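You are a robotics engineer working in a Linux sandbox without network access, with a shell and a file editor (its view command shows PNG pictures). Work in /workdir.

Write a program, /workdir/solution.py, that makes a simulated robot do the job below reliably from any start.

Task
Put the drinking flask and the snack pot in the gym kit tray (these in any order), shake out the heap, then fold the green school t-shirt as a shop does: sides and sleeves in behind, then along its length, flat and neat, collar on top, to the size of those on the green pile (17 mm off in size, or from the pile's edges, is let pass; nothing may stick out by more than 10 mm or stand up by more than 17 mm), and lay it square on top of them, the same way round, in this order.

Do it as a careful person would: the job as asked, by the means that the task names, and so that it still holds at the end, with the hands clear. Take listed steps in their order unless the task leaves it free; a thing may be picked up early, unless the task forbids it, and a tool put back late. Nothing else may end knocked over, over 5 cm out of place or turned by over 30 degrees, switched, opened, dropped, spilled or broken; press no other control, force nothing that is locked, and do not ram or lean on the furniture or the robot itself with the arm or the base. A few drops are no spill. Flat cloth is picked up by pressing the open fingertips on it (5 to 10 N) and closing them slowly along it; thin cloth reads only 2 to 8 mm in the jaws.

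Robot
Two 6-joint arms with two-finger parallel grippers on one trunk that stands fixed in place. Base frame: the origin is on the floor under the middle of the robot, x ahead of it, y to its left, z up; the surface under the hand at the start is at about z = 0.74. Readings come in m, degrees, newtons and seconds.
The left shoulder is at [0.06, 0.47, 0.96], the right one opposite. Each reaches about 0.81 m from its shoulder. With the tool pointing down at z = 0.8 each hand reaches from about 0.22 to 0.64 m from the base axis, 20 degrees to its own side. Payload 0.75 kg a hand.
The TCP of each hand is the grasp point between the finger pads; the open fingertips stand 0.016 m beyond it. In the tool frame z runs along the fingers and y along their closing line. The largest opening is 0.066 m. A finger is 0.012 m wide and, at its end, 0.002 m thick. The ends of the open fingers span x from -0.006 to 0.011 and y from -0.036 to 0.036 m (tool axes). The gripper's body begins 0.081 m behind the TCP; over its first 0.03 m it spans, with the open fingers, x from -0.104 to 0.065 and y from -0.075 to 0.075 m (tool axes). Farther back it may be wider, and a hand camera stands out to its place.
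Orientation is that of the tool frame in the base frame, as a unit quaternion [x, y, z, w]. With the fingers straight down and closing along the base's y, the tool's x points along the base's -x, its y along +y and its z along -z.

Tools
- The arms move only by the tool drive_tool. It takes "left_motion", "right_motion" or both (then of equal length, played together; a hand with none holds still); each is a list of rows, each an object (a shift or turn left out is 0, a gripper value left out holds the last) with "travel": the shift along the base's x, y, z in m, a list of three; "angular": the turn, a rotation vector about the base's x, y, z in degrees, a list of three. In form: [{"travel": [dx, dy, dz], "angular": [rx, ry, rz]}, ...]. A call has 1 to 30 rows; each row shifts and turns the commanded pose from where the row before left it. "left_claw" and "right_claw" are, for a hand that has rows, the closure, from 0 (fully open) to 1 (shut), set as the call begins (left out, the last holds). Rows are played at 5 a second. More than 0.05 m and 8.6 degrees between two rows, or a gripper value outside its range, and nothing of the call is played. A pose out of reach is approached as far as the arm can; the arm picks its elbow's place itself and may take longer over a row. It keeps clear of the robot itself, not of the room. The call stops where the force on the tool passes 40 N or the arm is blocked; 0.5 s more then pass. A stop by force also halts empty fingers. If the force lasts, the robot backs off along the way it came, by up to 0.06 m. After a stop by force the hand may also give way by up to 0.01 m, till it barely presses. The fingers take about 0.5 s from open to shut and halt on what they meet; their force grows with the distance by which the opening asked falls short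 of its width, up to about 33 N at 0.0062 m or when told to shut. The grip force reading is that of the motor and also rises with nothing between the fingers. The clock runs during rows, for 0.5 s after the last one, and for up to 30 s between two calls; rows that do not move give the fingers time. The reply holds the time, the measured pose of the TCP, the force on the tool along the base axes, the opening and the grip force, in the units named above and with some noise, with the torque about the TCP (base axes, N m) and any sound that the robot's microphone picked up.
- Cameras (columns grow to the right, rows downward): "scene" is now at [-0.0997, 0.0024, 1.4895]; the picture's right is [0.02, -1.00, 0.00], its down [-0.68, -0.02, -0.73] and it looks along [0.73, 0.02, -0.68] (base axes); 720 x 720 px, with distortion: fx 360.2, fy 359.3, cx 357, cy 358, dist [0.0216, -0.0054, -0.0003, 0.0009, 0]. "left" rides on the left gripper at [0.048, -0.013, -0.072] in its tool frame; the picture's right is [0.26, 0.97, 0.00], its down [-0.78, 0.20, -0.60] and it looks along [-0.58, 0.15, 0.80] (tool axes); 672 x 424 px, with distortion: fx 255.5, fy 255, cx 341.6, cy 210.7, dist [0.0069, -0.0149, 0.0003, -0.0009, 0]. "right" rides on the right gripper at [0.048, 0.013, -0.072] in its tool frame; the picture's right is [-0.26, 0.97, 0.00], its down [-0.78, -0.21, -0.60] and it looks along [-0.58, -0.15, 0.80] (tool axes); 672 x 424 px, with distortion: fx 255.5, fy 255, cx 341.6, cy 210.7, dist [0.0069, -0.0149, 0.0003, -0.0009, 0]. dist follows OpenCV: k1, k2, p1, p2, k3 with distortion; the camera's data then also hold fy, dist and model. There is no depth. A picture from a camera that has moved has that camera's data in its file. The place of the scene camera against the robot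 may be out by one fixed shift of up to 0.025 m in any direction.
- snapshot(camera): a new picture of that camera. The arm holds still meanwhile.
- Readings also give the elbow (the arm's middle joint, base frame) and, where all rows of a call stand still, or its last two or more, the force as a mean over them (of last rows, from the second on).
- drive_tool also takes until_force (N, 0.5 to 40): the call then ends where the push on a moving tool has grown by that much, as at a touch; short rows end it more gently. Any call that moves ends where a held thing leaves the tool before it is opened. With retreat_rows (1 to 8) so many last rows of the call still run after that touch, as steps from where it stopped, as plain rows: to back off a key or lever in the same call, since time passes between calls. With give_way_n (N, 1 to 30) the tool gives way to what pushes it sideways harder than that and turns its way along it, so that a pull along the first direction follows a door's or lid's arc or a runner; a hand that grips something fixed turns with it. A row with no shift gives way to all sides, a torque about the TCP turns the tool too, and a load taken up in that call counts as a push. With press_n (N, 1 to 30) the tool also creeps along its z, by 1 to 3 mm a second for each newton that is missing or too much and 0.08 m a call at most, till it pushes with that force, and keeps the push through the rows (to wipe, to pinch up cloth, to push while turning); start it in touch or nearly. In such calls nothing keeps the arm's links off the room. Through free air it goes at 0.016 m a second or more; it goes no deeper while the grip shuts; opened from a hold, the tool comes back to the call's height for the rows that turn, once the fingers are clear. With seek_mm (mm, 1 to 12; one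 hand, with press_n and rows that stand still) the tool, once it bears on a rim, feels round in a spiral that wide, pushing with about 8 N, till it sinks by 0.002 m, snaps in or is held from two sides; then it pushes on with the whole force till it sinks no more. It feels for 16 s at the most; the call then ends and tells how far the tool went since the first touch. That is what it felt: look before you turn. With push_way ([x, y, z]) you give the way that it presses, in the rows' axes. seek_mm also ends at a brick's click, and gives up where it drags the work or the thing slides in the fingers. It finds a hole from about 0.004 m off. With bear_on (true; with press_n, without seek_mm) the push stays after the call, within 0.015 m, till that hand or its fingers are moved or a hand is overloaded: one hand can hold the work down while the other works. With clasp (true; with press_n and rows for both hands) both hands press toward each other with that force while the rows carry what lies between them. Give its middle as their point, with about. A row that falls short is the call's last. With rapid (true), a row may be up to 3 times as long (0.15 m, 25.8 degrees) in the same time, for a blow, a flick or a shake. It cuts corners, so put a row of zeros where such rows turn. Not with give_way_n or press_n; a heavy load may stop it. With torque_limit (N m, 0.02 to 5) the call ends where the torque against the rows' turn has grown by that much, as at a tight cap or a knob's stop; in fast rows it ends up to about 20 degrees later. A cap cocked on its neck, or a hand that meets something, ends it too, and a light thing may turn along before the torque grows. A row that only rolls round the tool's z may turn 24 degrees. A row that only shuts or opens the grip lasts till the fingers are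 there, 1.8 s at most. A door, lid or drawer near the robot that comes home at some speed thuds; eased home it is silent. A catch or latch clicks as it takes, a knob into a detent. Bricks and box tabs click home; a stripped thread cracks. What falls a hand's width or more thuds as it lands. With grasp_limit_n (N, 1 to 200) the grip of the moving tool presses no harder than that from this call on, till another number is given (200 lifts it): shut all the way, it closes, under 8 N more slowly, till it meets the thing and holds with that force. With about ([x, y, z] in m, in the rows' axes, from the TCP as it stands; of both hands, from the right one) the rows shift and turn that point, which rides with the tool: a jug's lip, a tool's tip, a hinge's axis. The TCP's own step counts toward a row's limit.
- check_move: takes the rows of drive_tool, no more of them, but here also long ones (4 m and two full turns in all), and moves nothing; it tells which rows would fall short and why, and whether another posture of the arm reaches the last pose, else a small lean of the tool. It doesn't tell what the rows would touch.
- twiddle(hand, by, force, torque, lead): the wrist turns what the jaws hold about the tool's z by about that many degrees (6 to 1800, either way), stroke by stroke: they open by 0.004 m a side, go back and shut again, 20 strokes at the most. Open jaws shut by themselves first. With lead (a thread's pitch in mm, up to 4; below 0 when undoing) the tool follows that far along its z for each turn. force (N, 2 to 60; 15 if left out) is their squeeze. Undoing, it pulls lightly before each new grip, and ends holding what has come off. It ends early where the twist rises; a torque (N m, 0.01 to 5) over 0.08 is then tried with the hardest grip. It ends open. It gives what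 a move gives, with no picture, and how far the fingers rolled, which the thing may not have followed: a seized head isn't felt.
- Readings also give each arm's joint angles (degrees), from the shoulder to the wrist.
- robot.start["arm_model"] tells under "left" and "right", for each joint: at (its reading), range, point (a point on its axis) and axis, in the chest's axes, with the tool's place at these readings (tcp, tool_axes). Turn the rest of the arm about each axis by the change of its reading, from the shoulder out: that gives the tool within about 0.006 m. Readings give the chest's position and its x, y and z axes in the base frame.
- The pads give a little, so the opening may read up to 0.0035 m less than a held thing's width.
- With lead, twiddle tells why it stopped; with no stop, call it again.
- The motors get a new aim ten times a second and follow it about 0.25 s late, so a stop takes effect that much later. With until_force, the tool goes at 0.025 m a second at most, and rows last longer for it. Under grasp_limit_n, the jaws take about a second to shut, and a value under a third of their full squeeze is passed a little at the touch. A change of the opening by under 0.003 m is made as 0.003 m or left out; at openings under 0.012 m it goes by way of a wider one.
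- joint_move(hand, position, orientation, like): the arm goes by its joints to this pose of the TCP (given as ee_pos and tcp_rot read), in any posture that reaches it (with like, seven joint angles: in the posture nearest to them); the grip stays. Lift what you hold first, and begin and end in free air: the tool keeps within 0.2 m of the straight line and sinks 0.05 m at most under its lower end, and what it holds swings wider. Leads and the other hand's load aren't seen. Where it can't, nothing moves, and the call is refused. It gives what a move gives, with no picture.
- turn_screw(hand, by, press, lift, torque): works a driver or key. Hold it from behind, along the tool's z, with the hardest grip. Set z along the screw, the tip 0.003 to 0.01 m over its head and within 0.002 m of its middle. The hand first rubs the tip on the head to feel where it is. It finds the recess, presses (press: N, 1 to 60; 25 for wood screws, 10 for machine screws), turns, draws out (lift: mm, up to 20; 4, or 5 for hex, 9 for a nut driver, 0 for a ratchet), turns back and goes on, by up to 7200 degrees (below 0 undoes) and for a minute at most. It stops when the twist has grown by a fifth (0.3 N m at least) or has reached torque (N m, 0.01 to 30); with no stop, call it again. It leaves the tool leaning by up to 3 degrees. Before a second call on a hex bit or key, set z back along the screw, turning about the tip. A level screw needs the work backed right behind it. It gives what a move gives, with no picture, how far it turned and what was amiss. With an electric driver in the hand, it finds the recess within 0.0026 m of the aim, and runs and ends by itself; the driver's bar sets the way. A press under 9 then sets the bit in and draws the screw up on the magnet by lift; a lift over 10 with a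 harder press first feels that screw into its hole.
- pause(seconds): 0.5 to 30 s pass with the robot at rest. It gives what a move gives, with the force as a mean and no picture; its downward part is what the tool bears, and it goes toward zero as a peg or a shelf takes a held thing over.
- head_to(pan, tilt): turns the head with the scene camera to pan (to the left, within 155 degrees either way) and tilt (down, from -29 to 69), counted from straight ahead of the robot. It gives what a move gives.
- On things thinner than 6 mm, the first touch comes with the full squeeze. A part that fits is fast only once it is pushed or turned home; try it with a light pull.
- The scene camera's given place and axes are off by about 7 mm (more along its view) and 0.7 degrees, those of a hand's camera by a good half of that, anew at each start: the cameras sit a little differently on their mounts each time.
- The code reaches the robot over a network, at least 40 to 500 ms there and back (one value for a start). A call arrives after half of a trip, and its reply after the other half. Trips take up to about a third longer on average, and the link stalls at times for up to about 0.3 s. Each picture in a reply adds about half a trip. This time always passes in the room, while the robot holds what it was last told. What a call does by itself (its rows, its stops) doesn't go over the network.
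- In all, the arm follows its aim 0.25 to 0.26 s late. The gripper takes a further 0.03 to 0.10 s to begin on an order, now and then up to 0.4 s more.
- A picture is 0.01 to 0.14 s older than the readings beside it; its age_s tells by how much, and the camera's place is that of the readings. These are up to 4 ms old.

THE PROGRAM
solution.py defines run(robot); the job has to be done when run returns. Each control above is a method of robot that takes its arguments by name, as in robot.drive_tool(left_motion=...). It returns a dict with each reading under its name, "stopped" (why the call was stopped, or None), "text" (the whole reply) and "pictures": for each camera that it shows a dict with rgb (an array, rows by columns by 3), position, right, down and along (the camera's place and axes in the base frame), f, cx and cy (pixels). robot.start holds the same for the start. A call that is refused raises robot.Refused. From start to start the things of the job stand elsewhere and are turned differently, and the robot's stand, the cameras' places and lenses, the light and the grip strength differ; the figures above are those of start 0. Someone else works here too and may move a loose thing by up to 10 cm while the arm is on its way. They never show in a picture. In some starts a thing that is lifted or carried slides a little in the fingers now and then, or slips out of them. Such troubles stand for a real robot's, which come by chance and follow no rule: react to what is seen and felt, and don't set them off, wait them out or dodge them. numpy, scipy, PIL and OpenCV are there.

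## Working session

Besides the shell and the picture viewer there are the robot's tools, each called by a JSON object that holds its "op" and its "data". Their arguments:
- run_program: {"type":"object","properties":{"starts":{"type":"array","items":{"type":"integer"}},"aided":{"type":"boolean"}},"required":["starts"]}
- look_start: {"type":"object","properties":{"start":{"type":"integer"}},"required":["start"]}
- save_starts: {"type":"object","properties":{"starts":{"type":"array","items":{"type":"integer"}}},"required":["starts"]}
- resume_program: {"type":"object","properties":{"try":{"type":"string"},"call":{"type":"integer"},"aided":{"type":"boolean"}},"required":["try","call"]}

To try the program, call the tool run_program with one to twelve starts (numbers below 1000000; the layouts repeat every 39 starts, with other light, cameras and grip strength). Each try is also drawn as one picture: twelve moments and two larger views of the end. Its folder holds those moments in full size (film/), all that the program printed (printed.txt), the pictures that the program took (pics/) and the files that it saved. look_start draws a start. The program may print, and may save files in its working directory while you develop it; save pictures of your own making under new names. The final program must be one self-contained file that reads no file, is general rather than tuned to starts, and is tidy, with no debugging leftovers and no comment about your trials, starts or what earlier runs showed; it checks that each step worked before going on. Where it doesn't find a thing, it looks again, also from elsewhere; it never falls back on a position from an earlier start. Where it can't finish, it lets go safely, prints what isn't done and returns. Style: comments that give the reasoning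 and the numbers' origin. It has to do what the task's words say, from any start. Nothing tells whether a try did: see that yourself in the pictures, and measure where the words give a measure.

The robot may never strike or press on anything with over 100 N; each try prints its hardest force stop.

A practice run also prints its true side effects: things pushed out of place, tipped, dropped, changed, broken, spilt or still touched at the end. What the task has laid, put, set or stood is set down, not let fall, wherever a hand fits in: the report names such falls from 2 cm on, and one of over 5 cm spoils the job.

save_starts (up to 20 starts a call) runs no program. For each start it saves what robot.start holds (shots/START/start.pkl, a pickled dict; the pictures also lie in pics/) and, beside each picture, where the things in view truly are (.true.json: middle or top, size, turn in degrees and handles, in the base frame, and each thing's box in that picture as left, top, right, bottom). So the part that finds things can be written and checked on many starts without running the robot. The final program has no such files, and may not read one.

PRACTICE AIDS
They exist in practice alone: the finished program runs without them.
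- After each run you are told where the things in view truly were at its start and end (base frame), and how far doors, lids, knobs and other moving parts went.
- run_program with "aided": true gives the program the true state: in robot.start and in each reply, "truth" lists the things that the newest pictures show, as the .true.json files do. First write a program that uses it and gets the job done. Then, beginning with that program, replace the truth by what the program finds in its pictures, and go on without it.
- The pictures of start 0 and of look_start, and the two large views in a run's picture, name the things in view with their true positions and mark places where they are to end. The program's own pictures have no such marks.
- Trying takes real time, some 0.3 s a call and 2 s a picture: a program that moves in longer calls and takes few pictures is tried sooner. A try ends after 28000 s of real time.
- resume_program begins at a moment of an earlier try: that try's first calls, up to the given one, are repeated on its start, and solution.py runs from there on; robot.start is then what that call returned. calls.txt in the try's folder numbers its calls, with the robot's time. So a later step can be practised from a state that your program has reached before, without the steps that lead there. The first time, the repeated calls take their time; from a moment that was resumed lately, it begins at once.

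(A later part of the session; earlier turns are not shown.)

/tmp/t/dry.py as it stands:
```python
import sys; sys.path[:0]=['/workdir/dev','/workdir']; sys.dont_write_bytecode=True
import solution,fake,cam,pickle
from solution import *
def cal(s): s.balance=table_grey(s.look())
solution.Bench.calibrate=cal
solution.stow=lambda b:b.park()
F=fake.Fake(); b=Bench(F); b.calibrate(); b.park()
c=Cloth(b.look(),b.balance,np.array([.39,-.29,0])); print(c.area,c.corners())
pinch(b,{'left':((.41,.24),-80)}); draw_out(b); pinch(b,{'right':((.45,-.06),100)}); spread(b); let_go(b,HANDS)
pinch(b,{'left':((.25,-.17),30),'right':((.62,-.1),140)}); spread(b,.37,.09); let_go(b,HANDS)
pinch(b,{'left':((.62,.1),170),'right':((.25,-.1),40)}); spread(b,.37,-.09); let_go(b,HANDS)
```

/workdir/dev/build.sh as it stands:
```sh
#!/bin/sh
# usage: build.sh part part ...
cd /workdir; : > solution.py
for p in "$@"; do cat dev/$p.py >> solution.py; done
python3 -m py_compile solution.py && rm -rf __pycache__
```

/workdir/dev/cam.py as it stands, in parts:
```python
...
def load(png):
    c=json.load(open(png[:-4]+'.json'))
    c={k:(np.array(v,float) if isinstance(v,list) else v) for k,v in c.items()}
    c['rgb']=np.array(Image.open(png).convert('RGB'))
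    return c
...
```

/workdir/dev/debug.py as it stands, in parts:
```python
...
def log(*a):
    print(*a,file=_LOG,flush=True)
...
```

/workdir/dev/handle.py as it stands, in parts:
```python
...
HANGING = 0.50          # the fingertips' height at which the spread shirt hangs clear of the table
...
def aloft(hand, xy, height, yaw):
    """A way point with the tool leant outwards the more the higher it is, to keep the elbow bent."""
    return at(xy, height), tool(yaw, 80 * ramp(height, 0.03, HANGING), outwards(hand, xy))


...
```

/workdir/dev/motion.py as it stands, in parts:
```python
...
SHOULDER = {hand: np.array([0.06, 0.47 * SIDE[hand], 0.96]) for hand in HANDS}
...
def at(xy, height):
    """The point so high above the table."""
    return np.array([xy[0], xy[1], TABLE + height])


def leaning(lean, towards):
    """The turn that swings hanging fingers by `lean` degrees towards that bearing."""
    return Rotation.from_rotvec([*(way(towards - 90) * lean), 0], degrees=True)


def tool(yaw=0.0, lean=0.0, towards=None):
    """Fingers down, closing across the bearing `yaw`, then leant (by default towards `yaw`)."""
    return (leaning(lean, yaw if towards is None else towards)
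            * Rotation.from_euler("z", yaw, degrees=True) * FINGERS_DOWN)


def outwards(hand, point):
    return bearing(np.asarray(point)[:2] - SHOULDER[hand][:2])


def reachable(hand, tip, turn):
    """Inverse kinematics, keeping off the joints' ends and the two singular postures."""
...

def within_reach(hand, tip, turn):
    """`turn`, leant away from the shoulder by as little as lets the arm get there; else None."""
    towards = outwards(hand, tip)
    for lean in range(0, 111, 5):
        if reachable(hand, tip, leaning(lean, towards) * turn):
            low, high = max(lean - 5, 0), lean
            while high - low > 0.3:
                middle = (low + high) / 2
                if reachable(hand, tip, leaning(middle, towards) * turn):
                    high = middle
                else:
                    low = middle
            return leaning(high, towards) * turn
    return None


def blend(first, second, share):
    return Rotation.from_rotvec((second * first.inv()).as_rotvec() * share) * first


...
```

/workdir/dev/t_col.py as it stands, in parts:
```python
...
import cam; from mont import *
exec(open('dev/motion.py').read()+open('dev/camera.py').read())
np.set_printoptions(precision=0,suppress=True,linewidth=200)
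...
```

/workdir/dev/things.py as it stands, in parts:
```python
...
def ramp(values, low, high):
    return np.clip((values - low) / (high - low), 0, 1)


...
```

```bash
cd /workdir; python3 - <<'E'
s=open('dev/handle.py').read()
s=s.replace('''    """A way point with the tool leant outwards the more the higher it is, to keep the elbow bent."""
    return at(xy, height), tool(yaw, 80 * ramp(height, 0.03, HANGING), outwards(hand, xy))''','''    """A way point whose tool leans outwards the more the higher and farther it is, which keeps the
    wrist bent by some 35 degrees and the elbow well short of straight."""
    lean = 115 * height + 120 * max(np.linalg.norm(xy - SHOULDER[hand][:2]) - 0.52, 0)
    return at(xy, height), tool(yaw, lean, outwards(hand, xy))''')
open('dev/handle.py','w').write(s)
E
dev/build.sh motion camera things bench stow cloth handle debug e6; cd /tmp/t; python3 dry.py 2>&1 | cut -c1-170 | grep -v "^ *[~^]"
```

```text
  pic ?
[   0|  2.6] park         L [0.33 0.4  0.96] e=[0 0 0] l=0 F=[0 0 1] w=66.0 R [ 0.33 -0.42  0.96] e=[0 0 0] l=0 F=[0 0 0] w=66.0 
  pic ?
0.032908 (array([[0.3663076 , 0.19412757],
       [0.53922585, 0.07696566],
       [0.57232977, 0.11947534],
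       [0.59759736, 0.19207854],
       [0.42269417, 0.29351579]]), array([132.2031 , 118.01343, 130.85359, 116.90602, 113.83358],
      dtype=float32))
[   0|  5.8] pinch        L [0.41  0.24  0.775] e=[0 0 0] l=0 F=[0 0 1] w=42.0 
[   0|  7.0] pinch        L [0.41  0.24  0.736] e=[0 0 0] l=0 F=[0 0 1] w=42.0 
[   0|  8.4] pinch        L [0.41  0.24  0.736] e=[0 0 0] l=0 F=[0 0 1] w=3.0 
[   0| 12.0] draw_out     L [0.418 0.075 1.3  ] e=[0 0 0] l=66 F=[0 0 1] w=3.0 
[   0| 14.4] shake        L [0.418 0.075 1.3  ] e=[0 0 0] l=66 F=[0 0 1] w=3.0 
[   0| 19.2] draw_out     L [0.32  0.42  0.765] e=[0 0 0] l=3 F=[0 0 1] w=3.0 
[   0| 22.8] pinch        R [ 0.45  -0.06   0.775] e=[0 0 0] l=0 F=[0 0 0] w=42.0 
[   0| 24.0] pinch        R [ 0.45  -0.06   0.736] e=[0 0 0] l=0 F=[0 0 0] w=42.0 
[   0| 25.4] pinch        R [ 0.45  -0.06   0.736] e=[0 0 0] l=0 F=[0 0 0] w=3.0 
[   0| 28.6] spread       L [0.42  0.397 1.24 ] e=[0 0 0] l=57 F=[0 0 1] w=3.0 R [ 0.42 -0.1   1.24] e=[0 0 0] l=58 F=[0 0 0] w=3.0 
[   0| 29.8] spread       L [0.42  0.437 1.24 ] e=[0 0 0] l=57 F=[0 0 1] w=3.0 R [ 0.42 -0.1   1.24] e=[0 0 0] l=58 F=[0 0 0] w=3.0 
gained 0.04 now 0.537
[   0| 31.0] spread       L [0.42  0.477 1.24 ] e=[0 0 0] l=57 F=[0 0 1] w=3.0 R [ 0.42 -0.1   1.24] e=[0 0 0] l=58 F=[0 0 0] w=3.0 
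gained 0.04 now 0.577
[   0| 33.4] shake        L [0.42  0.477 1.24 ] e=[0 0 0] l=57 F=[0 0 1] w=3.0 R [ 0.42 -0.1   1.24] e=[0 0 0] l=58 F=[0 0 0] w=3.0 
  pic ?
Traceback (most recent call last):
  File "/tmp/t/dry.py", line 9, in <module>
    pinch(b,{'left':((.41,.24),-80)}); draw_out(b); pinch(b,{'right':((.45,-.06),100)}); spread(b); let_go(b,HANDS)
  File "/workdir/solution.py", line 744, in spread
    stop = stop or bench.move(paths(both(0.60 - abs(lead) / 2, 0.46, wide, 0.03), both(0.56 - abs(lead) / 2, 0.33, wide, 0.03),
  File "/workdir/solution.py", line 762, in _lmove
    stop=_move(s,paths,*a,**k); r=s.reply
  File "/workdir/solution.py", line 169, in move
    poses, wish = self.plan(paths, speed, rows, options.get("rapid", False))
  File "/workdir/solution.py", line 142, in plan
    steps = {hand: self.leg(hand, poses[hand][-1][0], wish[hand], *ends[hand], count)
  File "/workdir/solution.py", line 162, in leg
    raise Trouble(f"the {hand} hand cannot reach {np.round(point, 3)}")
solution.Trouble: the left hand cannot reach [0.25  0.447 0.76 ]
```

```bash
cd /workdir; python3 - <<'E'
s=open('dev/motion.py').read()
a=s.index('def within_reach'); b=s.index('def blend')
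s=s[:a]+'''def within_reach(hand, tip, turn):
    """`turn`, leant from or to the shoulder by as little as lets the arm get there; else None."""
    towards = outwards(hand, tip)
    for lean in sorted(range(-40, 111, 5), key=abs):
        if reachable(hand, tip, leaning(lean, towards) * turn):
            short = lean - 5 * np.sign(lean)
            while abs(lean - short) > 0.3:
                middle = (short + lean) / 2
                if reachable(hand, tip, leaning(middle, towards) * turn):
                    lean = middle
                else:
                    short = middle
            return leaning(lean, towards) * turn
    return None


'''+s[b:]
open('dev/motion.py','w').write(s)
E
dev/build.sh motion camera things bench stow cloth handle debug e6; cd /tmp/t; python3 dry.py 2>&1 | cut -c1-170 | grep -v "^ *[~^]" | tail -n +22 | grep -v gained; python3 -c "
import pickle;a=pickle.load(open('/workdir/shots/0/start.pkl','rb'))['arm_model'];print(str(a['right'])[:1200])"
```

```text
[   0| 31.0] spread       L [0.42  0.477 1.24 ] e=[0 0 0] l=57 F=[0 0 1] w=3.0 R [ 0.42 -0.1   1.24] e=[0 0 0] l=58 F=[0 0 0] w=3.0 
[   0| 33.4] shake        L [0.42  0.477 1.24 ] e=[0 0 0] l=57 F=[0 0 1] w=3.0 R [ 0.42 -0.1   1.24] e=[0 0 0] l=58 F=[0 0 0] w=3.0 
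  pic ?
[   0| 36.8] spread       L [0.25  0.447 0.76 ] e=[0 0 0] l=2 F=[0 0 1] w=3.0 R [ 0.25 -0.13  0.76] e=[0 0 0] l=2 F=[0 0 0] w=3.0 
[   0| 37.8] let_go       L [0.25  0.447 0.76 ] e=[0 0 0] l=2 F=[0 0 1] w=36.3 R [ 0.25 -0.13  0.76] e=[0 0 0] l=2 F=[0 0 0] w=36.3 
[   0| 41.4] park         L [0.33 0.4  0.96] e=[0 0 0] l=0 F=[0 0 1] w=66.0 R [ 0.33 -0.42  0.96] e=[0 0 0] l=0 F=[0 0 0] w=66.0 
[   0| 45.2] pinch        L [ 0.25  -0.17   0.775] e=[0 0 0] l=24 F=[0 0 1] w=42.0 R [ 0.62  -0.1    0.775] e=[0 0 0] l=24 F=[0 0 0] w=42.0 
[   0| 46.4] pinch        L [ 0.25  -0.17   0.736] e=[0 0 0] l=24 F=[0 0 1] w=42.0 R [ 0.62  -0.1    0.736] e=[0 0 0] l=24 F=[0 0 0] w=42.0 
[   0| 47.8] pinch        L [ 0.25  -0.17   0.736] e=[0 0 0] l=24 F=[0 0 1] w=3.0 R [ 0.62  -0.1    0.736] e=[0 0 0] l=24 F=[0 0 0] w=3.0 
[   0| 51.8] spread       L [0.42  0.275 1.24 ] e=[0 0 0] l=57 F=[0 0 1] w=3.0 R [ 0.51  -0.095  1.24 ] e=[0 0 0] l=65 F=[0 0 0] w=3.0 
[   0| 54.2] shake        L [0.42  0.275 1.24 ] e=[0 0 0] l=57 F=[0 0 1] w=3.0 R [ 0.51  -0.095  1.24 ] e=[0 0 0] l=65 F=[0 0 0] w=3.0 
  pic ?
[   0| 57.6] spread       L [0.25  0.245 0.76 ] e=[0 0 0] l=2 F=[0 0 1] w=3.0 R [ 0.34  -0.125  0.76 ] e=[0 0 0] l=2 F=[0 0 0] w=3.0 
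[   0| 58.6] let_go       L [0.25  0.245 0.76 ] e=[0 0 0] l=2 F=[0 0 1] w=36.3 R [ 0.34  -0.125  0.76 ] e=[0 0 0] l=2 F=[0 0 0] w=36.3 
[   0| 63.6] park         L [0.33 0.4  0.96] e=[0 0 0] l=0 F=[0 0 1] w=66.0 R [ 0.33 -0.42  0.96] e=[0 0 0] l=0 F=[0 0 0] w=66.0 
/workdir/solution.py:766: RuntimeWarning: invalid value encountered in arccos
  o+=' %s %s e=%s l=%.0f F=%s w=%.1f'%(h[0].upper(),np.round(s.tip(h),3),np.round((s.tip(h)-s.aim[h][0])*1000).astype(int),np.degrees(np.arccos(-z[2])),np.round(r[h+'_con
[   0| 66.8] pinch        L [0.62  0.1   0.775] e=[0 0 0] l=24 F=[0 0 1] w=42.0 R [ 0.25  -0.1    0.775] e=[0 0 0] l=nan F=[0 0 0] w=42.0 
[   0| 68.0] pinch        L [0.62  0.1   0.736] e=[0 0 0] l=24 F=[0 0 1] w=42.0 R [ 0.25  -0.1    0.736] e=[0 0 0] l=nan F=[0 0 0] w=42.0 
[   0| 69.4] pinch        L [0.62  0.1   0.736] e=[0 0 0] l=24 F=[0 0 1] w=3.0 R [ 0.25  -0.1    0.736] e=[0 0 0] l=nan F=[0 0 0] w=3.0 
[   0| 72.8] spread       L [0.51  0.275 1.24 ] e=[0 0 0] l=58 F=[0 0 1] w=3.0 R [ 0.42  -0.095  1.24 ] e=[0 0 0] l=58 F=[0 0 0] w=3.0 
[   0| 75.2] shake        L [0.51  0.275 1.24 ] e=[0 0 0] l=58 F=[0 0 1] w=3.0 R [ 0.42  -0.095  1.24 ] e=[0 0 0] l=58 F=[0 0 0] w=3.0 
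  pic ?
[   0| 78.6] spread       L [0.34  0.245 0.76 ] e=[0 0 0] l=2 F=[0 0 1] w=3.0 R [ 0.25  -0.125  0.76 ] e=[0 0 0] l=2 F=[0 0 0] w=3.0 
[   0| 79.6] let_go       L [0.34  0.245 0.76 ] e=[0 0 0] l=2 F=[0 0 1] w=36.3 R [ 0.25  -0.125  0.76 ] e=[0 0 0] l=2 F=[0 0 0] w=36.3 
[   0| 83.6] park         L [0.33 0.4  0.96] e=[0 0 0] l=0 F=[0 0 1] w=66.0 R [ 0.33 -0.42  0.96] e=[0 0 0] l=0 F=[0 0 0] w=66.0 
{'at': [10.49, 3.96, 0.0, 90.49, -0.09, 86.4, 10.39], 'range': [[-175.0, 175.0], [-104.0, 70.0], [0.0, 0.0], [2.0, 178.0], [-175.0, 175.0], [-105.0, 126.0], [-175.0, 175.0]], 'point': [[0.06, -0.47, -0.0481], [0.06, -0.47, 0.0], [0.06, -0.47, 0.0], [0.1388, -0.4554, 0.2952], [0.3349, -0.4191, 0.2796], [0.4329, -0.401, 0.2719], [0.4314, -0.4014, 0.1672]], 'axis': [[0.0, 0.0, 1.0], [-0.182, 0.9833, 0.0], [0.0, 0.0, 0.0], [-0.182, 0.9833, 0.0], [0.9803, 0.1815, -0.0776], [-0.1821, 0.9833, -0.0015], [-0.0143, -0.0042, -0.9999]], 'slides': [False, False, False, False, False, False, False], 'tcp': [0.4301, -0.4018, 0.0722], 'tool_axes': [[-0.9999, -0.001, 0.0135], [-0.0011, 1.0, -0.0042], [-0.0135, -0.0042, -0.9999]]}
```

{"op": "run_program", "data": {"starts": [39,51,40,53,42,58,43,74], "aided": true}}

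```text
start 39: the program ran to its end; ended at 109 s after 62 calls; force stops 1, the hardest at 40 N; side effects: gym board is still touched; gym tee is still touched; picture: runs/008_start39/film.png
truly, at the start (base frame, m): drinking flask middle [0.669, -0.246, 0.797], turned -93.0 degrees; gym tray top [0.62, -0.371, 0.75], turned -93.0 degrees; snack pot middle [0.581, -0.242, 0.762], turned -93.0 degrees; green school t-shirt middle [0.457, 0.141, 0.772], its own corners (two of the hem, then the upper outer ends) [[0.536, 0.145, 0.741], [0.464, 0.137, 0.741], [0.408, 0.239, 0.741], [0.512, 0.064, 0.741]], the middle of its top edge [0.373, 0.163, 0.745], 21% lying open; folded green t-shirt middle [0.385, -0.311, 0.777], turned -92.0 degrees; folded green t-shirt middle [0.395, -0.31, 0.756], turned -94.0 degrees; pile board middle [0.485, -0.312, 0.743], turned -93.0 degrees; gym kit tray middle [0.62, -0.371, 0.761], turned -93.0 degrees
truly, at the end (base frame, m): drinking flask middle [0.656, -0.403, 0.801], turned -93.0 degrees; gym tray top [0.613, -0.371, 0.75], turned -86.0 degrees; snack pot middle [0.592, -0.365, 0.766], turned -87.0 degrees; green school t-shirt middle [0.323, 0.085, 0.745], its own corners (two of the hem, then the upper outer ends) [[0.551, -0.025, 0.744], [0.484, 0.285, 0.751], [0.221, 0.296, 0.751], [0.274, -0.178, 0.752]], the middle of its top edge [0.317, 0.075, 0.746], 73% lying open; folded green t-shirt middle [0.395, -0.31, 0.756], turned -94.0 degrees; folded green t-shirt middle [0.385, -0.311, 0.777], turned -92.0 degrees; pile board middle [0.485, -0.312, 0.743], turned -93.0 degrees; gym kit tray middle [0.613, -0.371, 0.761], turned -86.0 degrees; striped face towel middle [0.816, -0.339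, 0.764], its own corners [[0.881, -0.231, 0.743], [0.812, -0.385, 0.742], [0.855, -0.449, 0.743], [0.73, -0.205, 0.746]], 28% lying open
ERR Trouble('a move was stopped: stopped in row 3 (right hand): the force on the tool passed its limit a

start 51: the program ran to its end; ended at 106 s after 60 calls; force stops 0; side effects: none; picture: runs/008_start51/film.png
truly, at the start (base frame, m): drinking flask middle [0.653, -0.214, 0.797], turned -89.0 degrees; gym tray top [0.614, -0.342, 0.75], turned -89.0 degrees; snack pot middle [0.565, -0.216, 0.762], turned -89.0 degrees; green school t-shirt middle [0.457, 0.141, 0.772], its own corners (two of the hem, then the upper outer ends) [[0.536, 0.146, 0.741], [0.464, 0.137, 0.741], [0.408, 0.239, 0.741], [0.512, 0.064, 0.741]], the middle of its top edge [0.373, 0.163, 0.745], 21% lying open; folded green t-shirt middle [0.375, -0.3, 0.777], turned -87.0 degrees; folded green t-shirt middle [0.386, -0.295, 0.756], turned -90.0 degrees; pile board middle [0.475, -0.293, 0.743], turned -89.0 degrees; gym kit tray middle [0.614, -0.342, 0.761], turned -89.0 degrees
truly, at the end (base frame, m): drinking flask middle [0.648, -0.367, 0.801], turned -88.0 degrees; snack pot middle [0.567, -0.336, 0.78], turned -89.0 degrees; green school t-shirt middle [0.325, 0.156, 0.745], its own corners (two of the hem, then the upper outer ends) [[0.504, -0.023, 0.742], [0.534, 0.291, 0.748], [0.264, 0.397, 0.752], [0.218, -0.077, 0.752]], the middle of its top edge [0.322, 0.157, 0.746], 72% lying open; folded green t-shirt middle [0.375, -0.3, 0.777], turned -87.0 degrees; folded green t-shirt middle [0.386, -0.295, 0.756], turned -90.0 degrees; pile board middle [0.475, -0.293, 0.743], turned -89.0 degrees
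stow failed
ERR Trouble('a move was stopped: out of reach')

start 40: the program ran to its end; ended at 57 s after 34 calls; force stops 1, the hardest at 40 N; side effects: gym tee is still touched; picture: runs/008_start40/film.png
truly, at the start (base frame, m): drinking flask middle [0.671, -0.233, 0.797], turned -92.0 degrees; gym tray top [0.625, -0.359, 0.75], turned -92.0 degrees; snack pot middle [0.583, -0.231, 0.762], turned -92.0 degrees; green school t-shirt middle [0.46, 0.163, 0.774], its own corners (two of the hem, then the upper outer ends) [[0.467, 0.207, 0.741], [0.487, 0.157, 0.742], [0.469, 0.048, 0.741], [0.402, 0.203, 0.741]], the middle of its top edge [0.459, 0.133, 0.796], 18% lying open; folded green t-shirt middle [0.389, -0.305, 0.777], turned -90.0 degrees
truly, at the end (base frame, m): drinking flask middle [0.654, -0.376, 0.801], turned -92.0 degrees; gym tray top [0.625, -0.358, 0.75], turned -92.0 degrees; snack pot middle [0.596, -0.343, 0.766], turned -91.0 degrees; green school t-shirt middle [0.459, 0.166, 0.773], its own corners (two of the hem, then the upper outer ends) [[0.467, 0.207, 0.741], [0.487, 0.157, 0.742], [0.469, 0.047, 0.741], [0.402, 0.205, 0.741]], the middle of its top edge [0.455, 0.135, 0.791], 18% lying open; folded green t-shirt middle [0.389, -0.305, 0.777], turned -90.0 degrees; folded green t-shirt middle [0.399, -0.302, 0.756], turned -93.0 degrees; pile board middle [0.489, -0.303, 0.743], turned -92.0 degrees; gym kit tray middle [0.625, -0.358, 0.761], turned -92.0 degrees
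ERR Trouble('a move was stopped: stopped in row 1 (left hand): the force on the tool passed its limit at

start 53: the program ran to its end; ended at 95 s after 54 calls; force stops 0; side effects: gym tee is still touched; picture: runs/008_start53/film.png
truly, at the start (base frame, m): drinking flask middle [0.65, -0.221, 0.797], turned -88.0 degrees; gym tray top [0.613, -0.349, 0.75], turned -88.0 degrees; snack pot middle [0.562, -0.224, 0.762], turned -88.0 degrees; green school t-shirt middle [0.46, 0.137, 0.774], its own corners (two of the hem, then the upper outer ends) [[0.453, 0.093, 0.741], [0.433, 0.143, 0.742], [0.451, 0.253, 0.741], [0.518, 0.097, 0.741]], the middle of its top edge [0.461, 0.167, 0.796], 18% lying open; folded green t-shirt middle [0.373, -0.311, 0.777], turned -87.0 degrees; folded green t-shirt middle [0.385, -0.305, 0.756], turned -89.0 degrees; pile board middle [0.473, -0.302, 0.743], turned -88.0 degrees; gym kit tray middle [0.613, -0.349, 0.761], turned -88.0 degrees
truly, at the end (base frame, m): drinking flask middle [0.649, -0.373, 0.801], turned -87.0 degrees; gym tray top [0.613, -0.349, 0.75], turned -88.0 degrees; snack pot middle [0.59, -0.347, 0.766], turned -89.0 degrees; green school t-shirt middle [0.324, 0.115, 0.745], its own corners (two of the hem, then the upper outer ends) [[0.515, -0.021, 0.741], [0.499, 0.291, 0.752], [0.281, 0.329, 0.755], [0.25, -0.138, 0.746]], the middle of its top edge [0.33, 0.1, 0.746], 69% lying open; folded green t-shirt middle [0.385, -0.305, 0.756], turned -89.0 degrees; folded green t-shirt middle [0.373, -0.311, 0.777], turned -87.0 degrees; pile board middle [0.473, -0.302, 0.743], turned -88.0 degrees; gym kit tray middle [0.613, -0.349, 0.761], turned -88.0 degrees
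ERR Trouble('a move was stopped: out of reach')

start 42: the program ran to its end; ended at 107 s after 72 calls; force stops 1, the hardest at 48 N; side effects: gym tee is still touched; picture: runs/008_start42/film.png
truly, at the start (base frame, m): drinking flask middle [0.649, -0.24, 0.797], turned -89.0 degrees; gym tray top [0.609, -0.368, 0.75], turned -89.0 degrees; snack pot middle [0.561, -0.242, 0.762], turned -89.0 degrees; green school t-shirt middle [0.46, 0.137, 0.774], its own corners (two of the hem, then the upper outer ends) [[0.453, 0.093, 0.741], [0.433, 0.143, 0.742], [0.45, 0.253, 0.741], [0.518, 0.097, 0.741]], the middle of its top edge [0.46, 0.167, 0.796], 18% lying open; folded green t-shirt middle [0.37, -0.325, 0.777], turned -88.0 degrees; folded green t-shirt middle [0.38, -0.32, 0.756], turned -90.0 degrees; pile board middle [0.47, -0.318, 0.743], turned -89.0 degrees; gym kit tray middle [0.609, -0.368, 0.761], turned -89.0 degrees
truly, at the end (base frame, m): drinking flask middle [0.593, -0.387, 0.772], turned -79.0 degrees; gym tray top [0.61, -0.357, 0.75], turned -88.0 degrees; snack pot middle [0.577, -0.332, 0.766], turned -70.0 degrees; green school t-shirt middle [0.328, 0.069, 0.746], its own corners (two of the hem, then the upper outer ends) [[0.531, -0.041, 0.743], [0.489, 0.26, 0.75], [0.245, 0.285, 0.755], [0.262, -0.166, 0.746]], the middle of its top edge [0.333, 0.063, 0.746], 68% lying open; folded green t-shirt middle [0.38, -0.32, 0.756], turned -90.0 degrees; folded green t-shirt middle [0.37, -0.325, 0.777], turned -88.0 degrees; pile board middle [0.47, -0.318, 0.743], turned -89.0 degrees; gym kit tray middle [0.61, -0.357, 0.761], turned -88.0 degrees; striped face towel middle [0.817, -0.339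, 0.764], its own corners [[0.881, -0.231, 0.743], [0.812, -0.385, 0.742], [0.855, -0.449, 0.743], [0.73, -0.204, 0.746]], 28% lying open
stow failed
ERR Trouble('a move was stopped: stopped in row 1 (right hand): the force on the tool passed its limit a

start 58: the program ran to its end; ended at 75 s after 40 calls; force stops 1, the hardest at 40 N; side effects: gym tee is still touched; picture: runs/008_start58/film.png
truly, at the start (base frame, m): drinking flask middle [0.649, -0.21, 0.797], turned -86.0 degrees; gym tray top [0.616, -0.34, 0.75], turned -86.0 degrees; snack pot middle [0.561, -0.216, 0.762], turned -86.0 degrees; green school t-shirt middle [0.463, 0.159, 0.772], its own corners (two of the hem, then the upper outer ends) [[0.384, 0.155, 0.741], [0.456, 0.163, 0.741], [0.512, 0.061, 0.741], [0.408, 0.236, 0.741]], the middle of its top edge [0.547, 0.137, 0.745], 20% lying open; folded green t-shirt middle [0.375, -0.309, 0.777], turned -85.0 degrees; folded green t-shirt middle [0.387, -0.301, 0.756], turned -87.0 degrees; pile board middle [0.475, -0.297, 0.743], turned -86.0 degrees; gym kit tray middle [0.616, -0.34, 0.761], turned -86.0 degrees
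truly, at the end (base frame, m): drinking flask middle [0.653, -0.208, 0.797], turned -89.0 degrees; gym tray top [0.614, -0.349, 0.75], turned -81.0 degrees; snack pot middle [0.601, -0.228, 0.771], turned -26.0 degrees; green school t-shirt middle [0.378, 0.207, 0.754], its own corners (two of the hem, then the upper outer ends) [[0.381, 0.221, 0.741], [0.396, -0.025, 0.742], [0.418, 0.036, 0.749], [0.328, 0.447, 0.755]], the middle of its top edge [0.427, 0.263, 0.742], 37% lying open; pile board middle [0.475, -0.297, 0.743], turned -86.0 degrees; folded green t-shirt middle [0.387, -0.301, 0.756], turned -87.0 degrees; folded green t-shirt middle [0.375, -0.309, 0.777], turned -85.0 degrees; gym kit tray middle [0.614, -0.349, 0.761], turned -81.0 degrees
stow failed
ERR Trouble('a move was stopped: stopped in row 1 (right hand): the force on the tool passed its limit a

start 43: the program ran to its end; ended at 93 s after 55 calls; force stops 0; side effects: none; picture: runs/008_start43/film.png
truly, at the start (base frame, m): drinking flask middle [0.646, -0.21, 0.797], turned -85.0 degrees; gym tray top [0.614, -0.34, 0.75], turned -85.0 degrees; snack pot middle [0.558, -0.217, 0.762], turned -85.0 degrees; green school t-shirt middle [0.463, 0.159, 0.772], its own corners (two of the hem, then the upper outer ends) [[0.384, 0.155, 0.741], [0.456, 0.163, 0.741], [0.512, 0.061, 0.741], [0.408, 0.236, 0.741]], the middle of its top edge [0.547, 0.137, 0.745], 20% lying open; folded green t-shirt middle [0.373, -0.312, 0.777], turned -84.0 degrees; folded green t-shirt middle [0.385, -0.304, 0.756], turned -87.0 degrees; pile board middle [0.473, -0.299, 0.743], turned -85.0 degrees; gym kit tray middle [0.614, -0.34, 0.761], turned -85.0 degrees
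truly, at the end (base frame, m): drinking flask middle [0.645, -0.361, 0.801], turned -85.0 degrees; gym tray top [0.615, -0.34, 0.75], turned -85.0 degrees; snack pot middle [0.588, -0.335, 0.766], turned -88.0 degrees; green school t-shirt middle [0.445, 0.441, 0.769], its own corners (two of the hem, then the upper outer ends) [[0.468, 0.463, 0.749], [0.394, 0.397, 0.742], [0.483, 0.361, 0.741], [0.453, 0.61, 0.784]], the middle of its top edge [0.481, 0.491, 0.755], 25% lying open; folded green t-shirt middle [0.373, -0.312, 0.777], turned -84.0 degrees; folded green t-shirt middle [0.385, -0.304, 0.756], turned -87.0 degrees; pile board middle [0.473, -0.299, 0.743], turned -85.0 degrees; gym kit tray middle [0.615, -0.34, 0.761], turned -85.0 degrees
stow failed
ERR StopIteration()

start 74: the program ran to its end; ended at 126 s after 73 calls; force stops 0; side effects: none; picture: runs/008_start74/film.png
truly, at the start (base frame, m): drinking flask middle [0.65, -0.21, 0.797], turned -85.0 degrees; gym tray top [0.618, -0.34, 0.75], turned -85.0 degrees; snack pot middle [0.562, -0.217, 0.762], turned -85.0 degrees; green school t-shirt middle [0.46, 0.163, 0.774], its own corners (two of the hem, then the upper outer ends) [[0.467, 0.207, 0.741], [0.487, 0.157, 0.742], [0.469, 0.047, 0.741], [0.402, 0.203, 0.741]], the middle of its top edge [0.459, 0.133, 0.796], 18% lying open; folded green t-shirt middle [0.377, -0.312, 0.777], turned -84.0 degrees; folded green t-shirt middle [0.389, -0.304, 0.756], turned -87.0 degrees; pile board middle [0.477, -0.299, 0.743], turned -85.0 degrees; gym kit tray middle [0.618, -0.34, 0.761], turned -85.0 degrees
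truly, at the end (base frame, m): drinking flask middle [0.651, -0.356, 0.801], turned -85.0 degrees; gym tray top [0.618, -0.34, 0.75], turned -85.0 degrees; snack pot middle [0.59, -0.328, 0.766], turned -83.0 degrees; green school t-shirt middle [0.462, 0.496, 0.772], its own corners (two of the hem, then the upper outer ends) [[0.517, 0.513, 0.741], [0.583, 0.55, 0.74], [0.455, 0.539, 0.776], [0.43, 0.442, 0.741]], the middle of its top edge [0.474, 0.524, 0.742], 20% lying open; folded green t-shirt middle [0.377, -0.312, 0.777], turned -84.0 degrees; folded green t-shirt middle [0.389, -0.304, 0.756], turned -87.0 degrees; pile board middle [0.477, -0.299, 0.743], turned -85.0 degrees; gym kit tray middle [0.618, -0.34, 0.761], turned -85.0 degrees
stow failed
ERR StopIteration()
```

```bash
cd /workdir; cat > dev/lg.sh <<'E'
#!/bin/sh
# lg.sh run start from to
sed -n "/$3/,/$4/p" /workdir/runs/$1_start$2/log.txt | grep -v "^  pic" | sed 's/^\[ *[0-9]*|/[/; s/  */ /g; s/\[ /[/g; s/ \]/]/g; s/0\././g' | cut -c1-${5:-130}
E
chmod +x dev/lg.sh; for s in 51 58; do echo == $s; dev/lg.sh 008 $s ^fix STOW | head -42; done; grep -h STOW runs/008*/log.txt | cut -c1-200
```

```text
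== 51
fix [1.8 19.9 3.8 4.7 8.4 1.8] {'left': array([.3, -2.5, .]), 'right': array([-.4, 1.3, .])}
[11.0] park L [.332 .4 .965] e=[2 0 5] l=1 F=[8 0 3] w=66.0 R [.332 -.419 .962] e=[2 1 2] l=0 F=[7 1 1] w=66.0
 locate tray [.612 -.34 2.018] q=.78 err [-2. 2.]
 locate pot [.561 -.215 .987] q=.87 err [-4. 1.]
 locate flask [.656 -.214 24.381] q=.48 err [3. .]
[13.9] take R [.507 -.221 .888] e=[-6 -5 -2] l=22 F=[-7 -6 0] w=66.0
 locate pot [.561 -.216 .961] q=.87 err [-4. .]
 locate tray [.612 -.34 2.197] q=.58 err [-2. 2.]
[16.4] take R [.567 -.212 .752] e=[-8 -2 -3] l=21 F=[-11 -6 4] w=66.0
[17.4] settle R [.568 -.213 .752] e=[-7 0 -6] l=22 F=[0 1 0] w=66.0
[19.0] take R [.569 -.214 .752] e=[-7 -1 -6] l=21 F=[2 2 1] w=47.9
[2.3] set_down R [.565 -.217 .798] e=[-3 -2 -15] l=21 F=[12 8 -7] w=47.9
[22.4] set_down R [.587 -.337 .799] e=[-5 -3 -14] l=21 F=[14 4 -5] w=47.9
 locate tray [.61 -.34 1.473] q=.56 err [-4. 2.]
[24.3] set_down R [.594 -.332 .756] e=[-2 0 4] l=22 F=[-6 -1 8] w=47.3
[26.2] set_down R [.594 -.332 .756] e=[-2 0 4] l=22 F=[2 1 0] w=62.9
[27.8] stow R [.558 -.337 .89] e=[-6 -3 -17] l=20 F=[0 0 -5] w=62.9
[29.0] take R [.617 -.231 .885] e=[-5 -2 -5] l=22 F=[-13 -6 -1] w=66.0
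 locate flask [.656 -.213 21.33] q=.52 err [3. 1.]
 locate tray [.611 -.34 1.625] q=.78 err [-3. 2.]
[31.3] take R [.663 -.211 .777] e=[-6 -4 -6] l=21 F=[-17 -8 2] w=66.0
[32.2] settle R [.663 -.211 .777] e=[-4 -3 -12] l=21 F=[-5 -2 0] w=66.0
[33.8] take R [.662 -.211 .777] e=[-5 -3 -12] l=21 F=[-13 -6 0] w=42.2
[35.1] set_down R [.657 -.212 .814] e=[-5 -2 -25] l=20 F=[17 7 -4] w=42.2
[37.4] set_down R [.647 -.362 .827] e=[-5 -2 -20] l=20 F=[19 3 -4] w=42.2
 locate tray [.611 -.34 1.867] q=.66 err [-3. 2.]
[39.6] set_down R [.656 -.36 .781] e=[-1 -2 3] l=22 F=[-2 -1 8] w=42.2
[41.7] set_down R [.656 -.361 .781] e=[-1 -2 3] l=22 F=[-4 -1 1] w=56.1
[43.2] stow R [.622 -.371 .886] e=[-6 2 -21] l=20 F=[0 1 -6] w=56.1
[45.7] park L [.329 .4 .965] e=[-1 0 5] l=1 F=[2 0 0] w=66.0 R [.333 -.421 .961] e=[3 -1 1] l=1 F=[9 0 1] w=66.0
 locate tray [.611 -.339 2.034] q=.64 err [-3. 3.]
 locate pot [.597 -.341 11.571] q=.29 err [3. -5.]
[47.9] find L [.329 .399 .97] e=[-1 -1 10] l=1 F=[1 0 4] w=66.0 R [.33 -.421 .966] e=[0 -1 6] l=1 F=[1 0 4] w=66.0
 locate pot [.597 -.341 11.318] q=.29 err [3. -5.]
[49.5] find L [.328 .399 1.04] e=[-2 -1 0] l=1 F=[0 0 -6] w=66.0 R [.328 -.42 1.035] e=[-2 0 -5] l=1 F=[0 0 -6] w=66.0
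 locate pot [.565 -.343 7.165] q=.29 err [-2. -7.]
[51.2] find L [.329 .399 1.123] e=[-1 -1 3] l=1 F=[-6 0 -6] w=66.0 R [.329 -.42 1.119] e=[-1 0 -1] l=0 F=[-7 -1 -7] w=66.0
STOW FAILED the pot is not to be seen
== 58
fix [-6.5 -18.4 2.3 5. 3.7 -2.3] {'left': array([-2.5, -1.4, .]), 'right': array([3. , 2.5, .])}
[11.7] park L [.328 .397 .964] e=[-2 -3 4] l=1 F=[7 -1 1] w=66.0 R [.332 -.417 .961] e=[2 3 1] l=1 F=[7 1 0] w=66.0
 locate tray [.609 -.341 5.471] q=.72 err [-7. -1.]
 locate pot [.553 -.219 4.797] q=.74 err [-8. -3.]
 locate flask [.647 -.212 4.08] q=.55 err [-2. -2.]
[14.6] take R [.495 -.226 .888] e=[-9 -3 -2] l=21 F=[-7 -4 1] w=66.0
 locate pot [.552 -.219 4.439] q=.76 err [-9. -3.]
 locate tray [.608 -.341 5.244] q=.49 err [-8. -1.]
[17.3] take R [.559 -.191 .766] e=[-11 23 11] l=23 F=[-7 2 11] w=66.0
[18.4] settle R [.563 -.211 .753] e=[-6 28 9] l=23 F=[9 11 7] w=64.8
[19.8] take R [.566 -.234 .746] e=[-3 5 2] l=22 F=[-3 -1 4] w=.0
[21.3] stow R [.529 -.241 .89] e=[-7 -4 -17] l=20 F=[0 0 -6] w=66.0
[23.7] park L [.327 .397 .964] e=[-3 -3 4] l=1 F=[3 0 -1] w=66.0 R [.333 -.416 .96] e=[3 4 0] l=1 F=[6 1 0] w=66.0
 locate tray [.607 -.351 9.366] q=.71 err [-7. -2.]
 locate pot [.577 -.224 65.629] q=.69 err [-24. 4.]
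 locate flask [.666 -.213 7.384] q=.34 err [13. -5.]
[26.0] find L [.327 .4 .969] e=[-3 0 9] l=1 F=[1 0 4] w=66.0 R [.329 -.419 .968] e=[-1 1 8] l=1 F=[-1 1 4] w=66.0
 locate flask [.657 -.212 5.489] q=.35 err [4. -4.]
[27.9] find L [.328 .401 1.039] e=[-2 1 -1] l=1 F=[0 0 -4] w=66.0 R [.33 -.418 1.039] e=[0 2 -1] l=1 F=[0 0 -5] w=66.0
 locate flask [.673 -.215 4.363] q=.34 err [2. -7.]
[29.9] find L [.329 .401 1.124] e=[-1 1 4] l=1 F=[-6 3 -7] w=66.0 R [.329 -.417 1.119] e=[-1 3 -1] l=0 F=[-6 -1 -5] w=66.0
STOW FAILED the flask is not to be seen
STOW FAILED the tray is not to be seen
STOW FAILED the flask is not to be seen
STOW FAILED the pot is not to be seen
STOW FAILED the flask is not to be seen
STOW FAILED the flask is not to be seen
```

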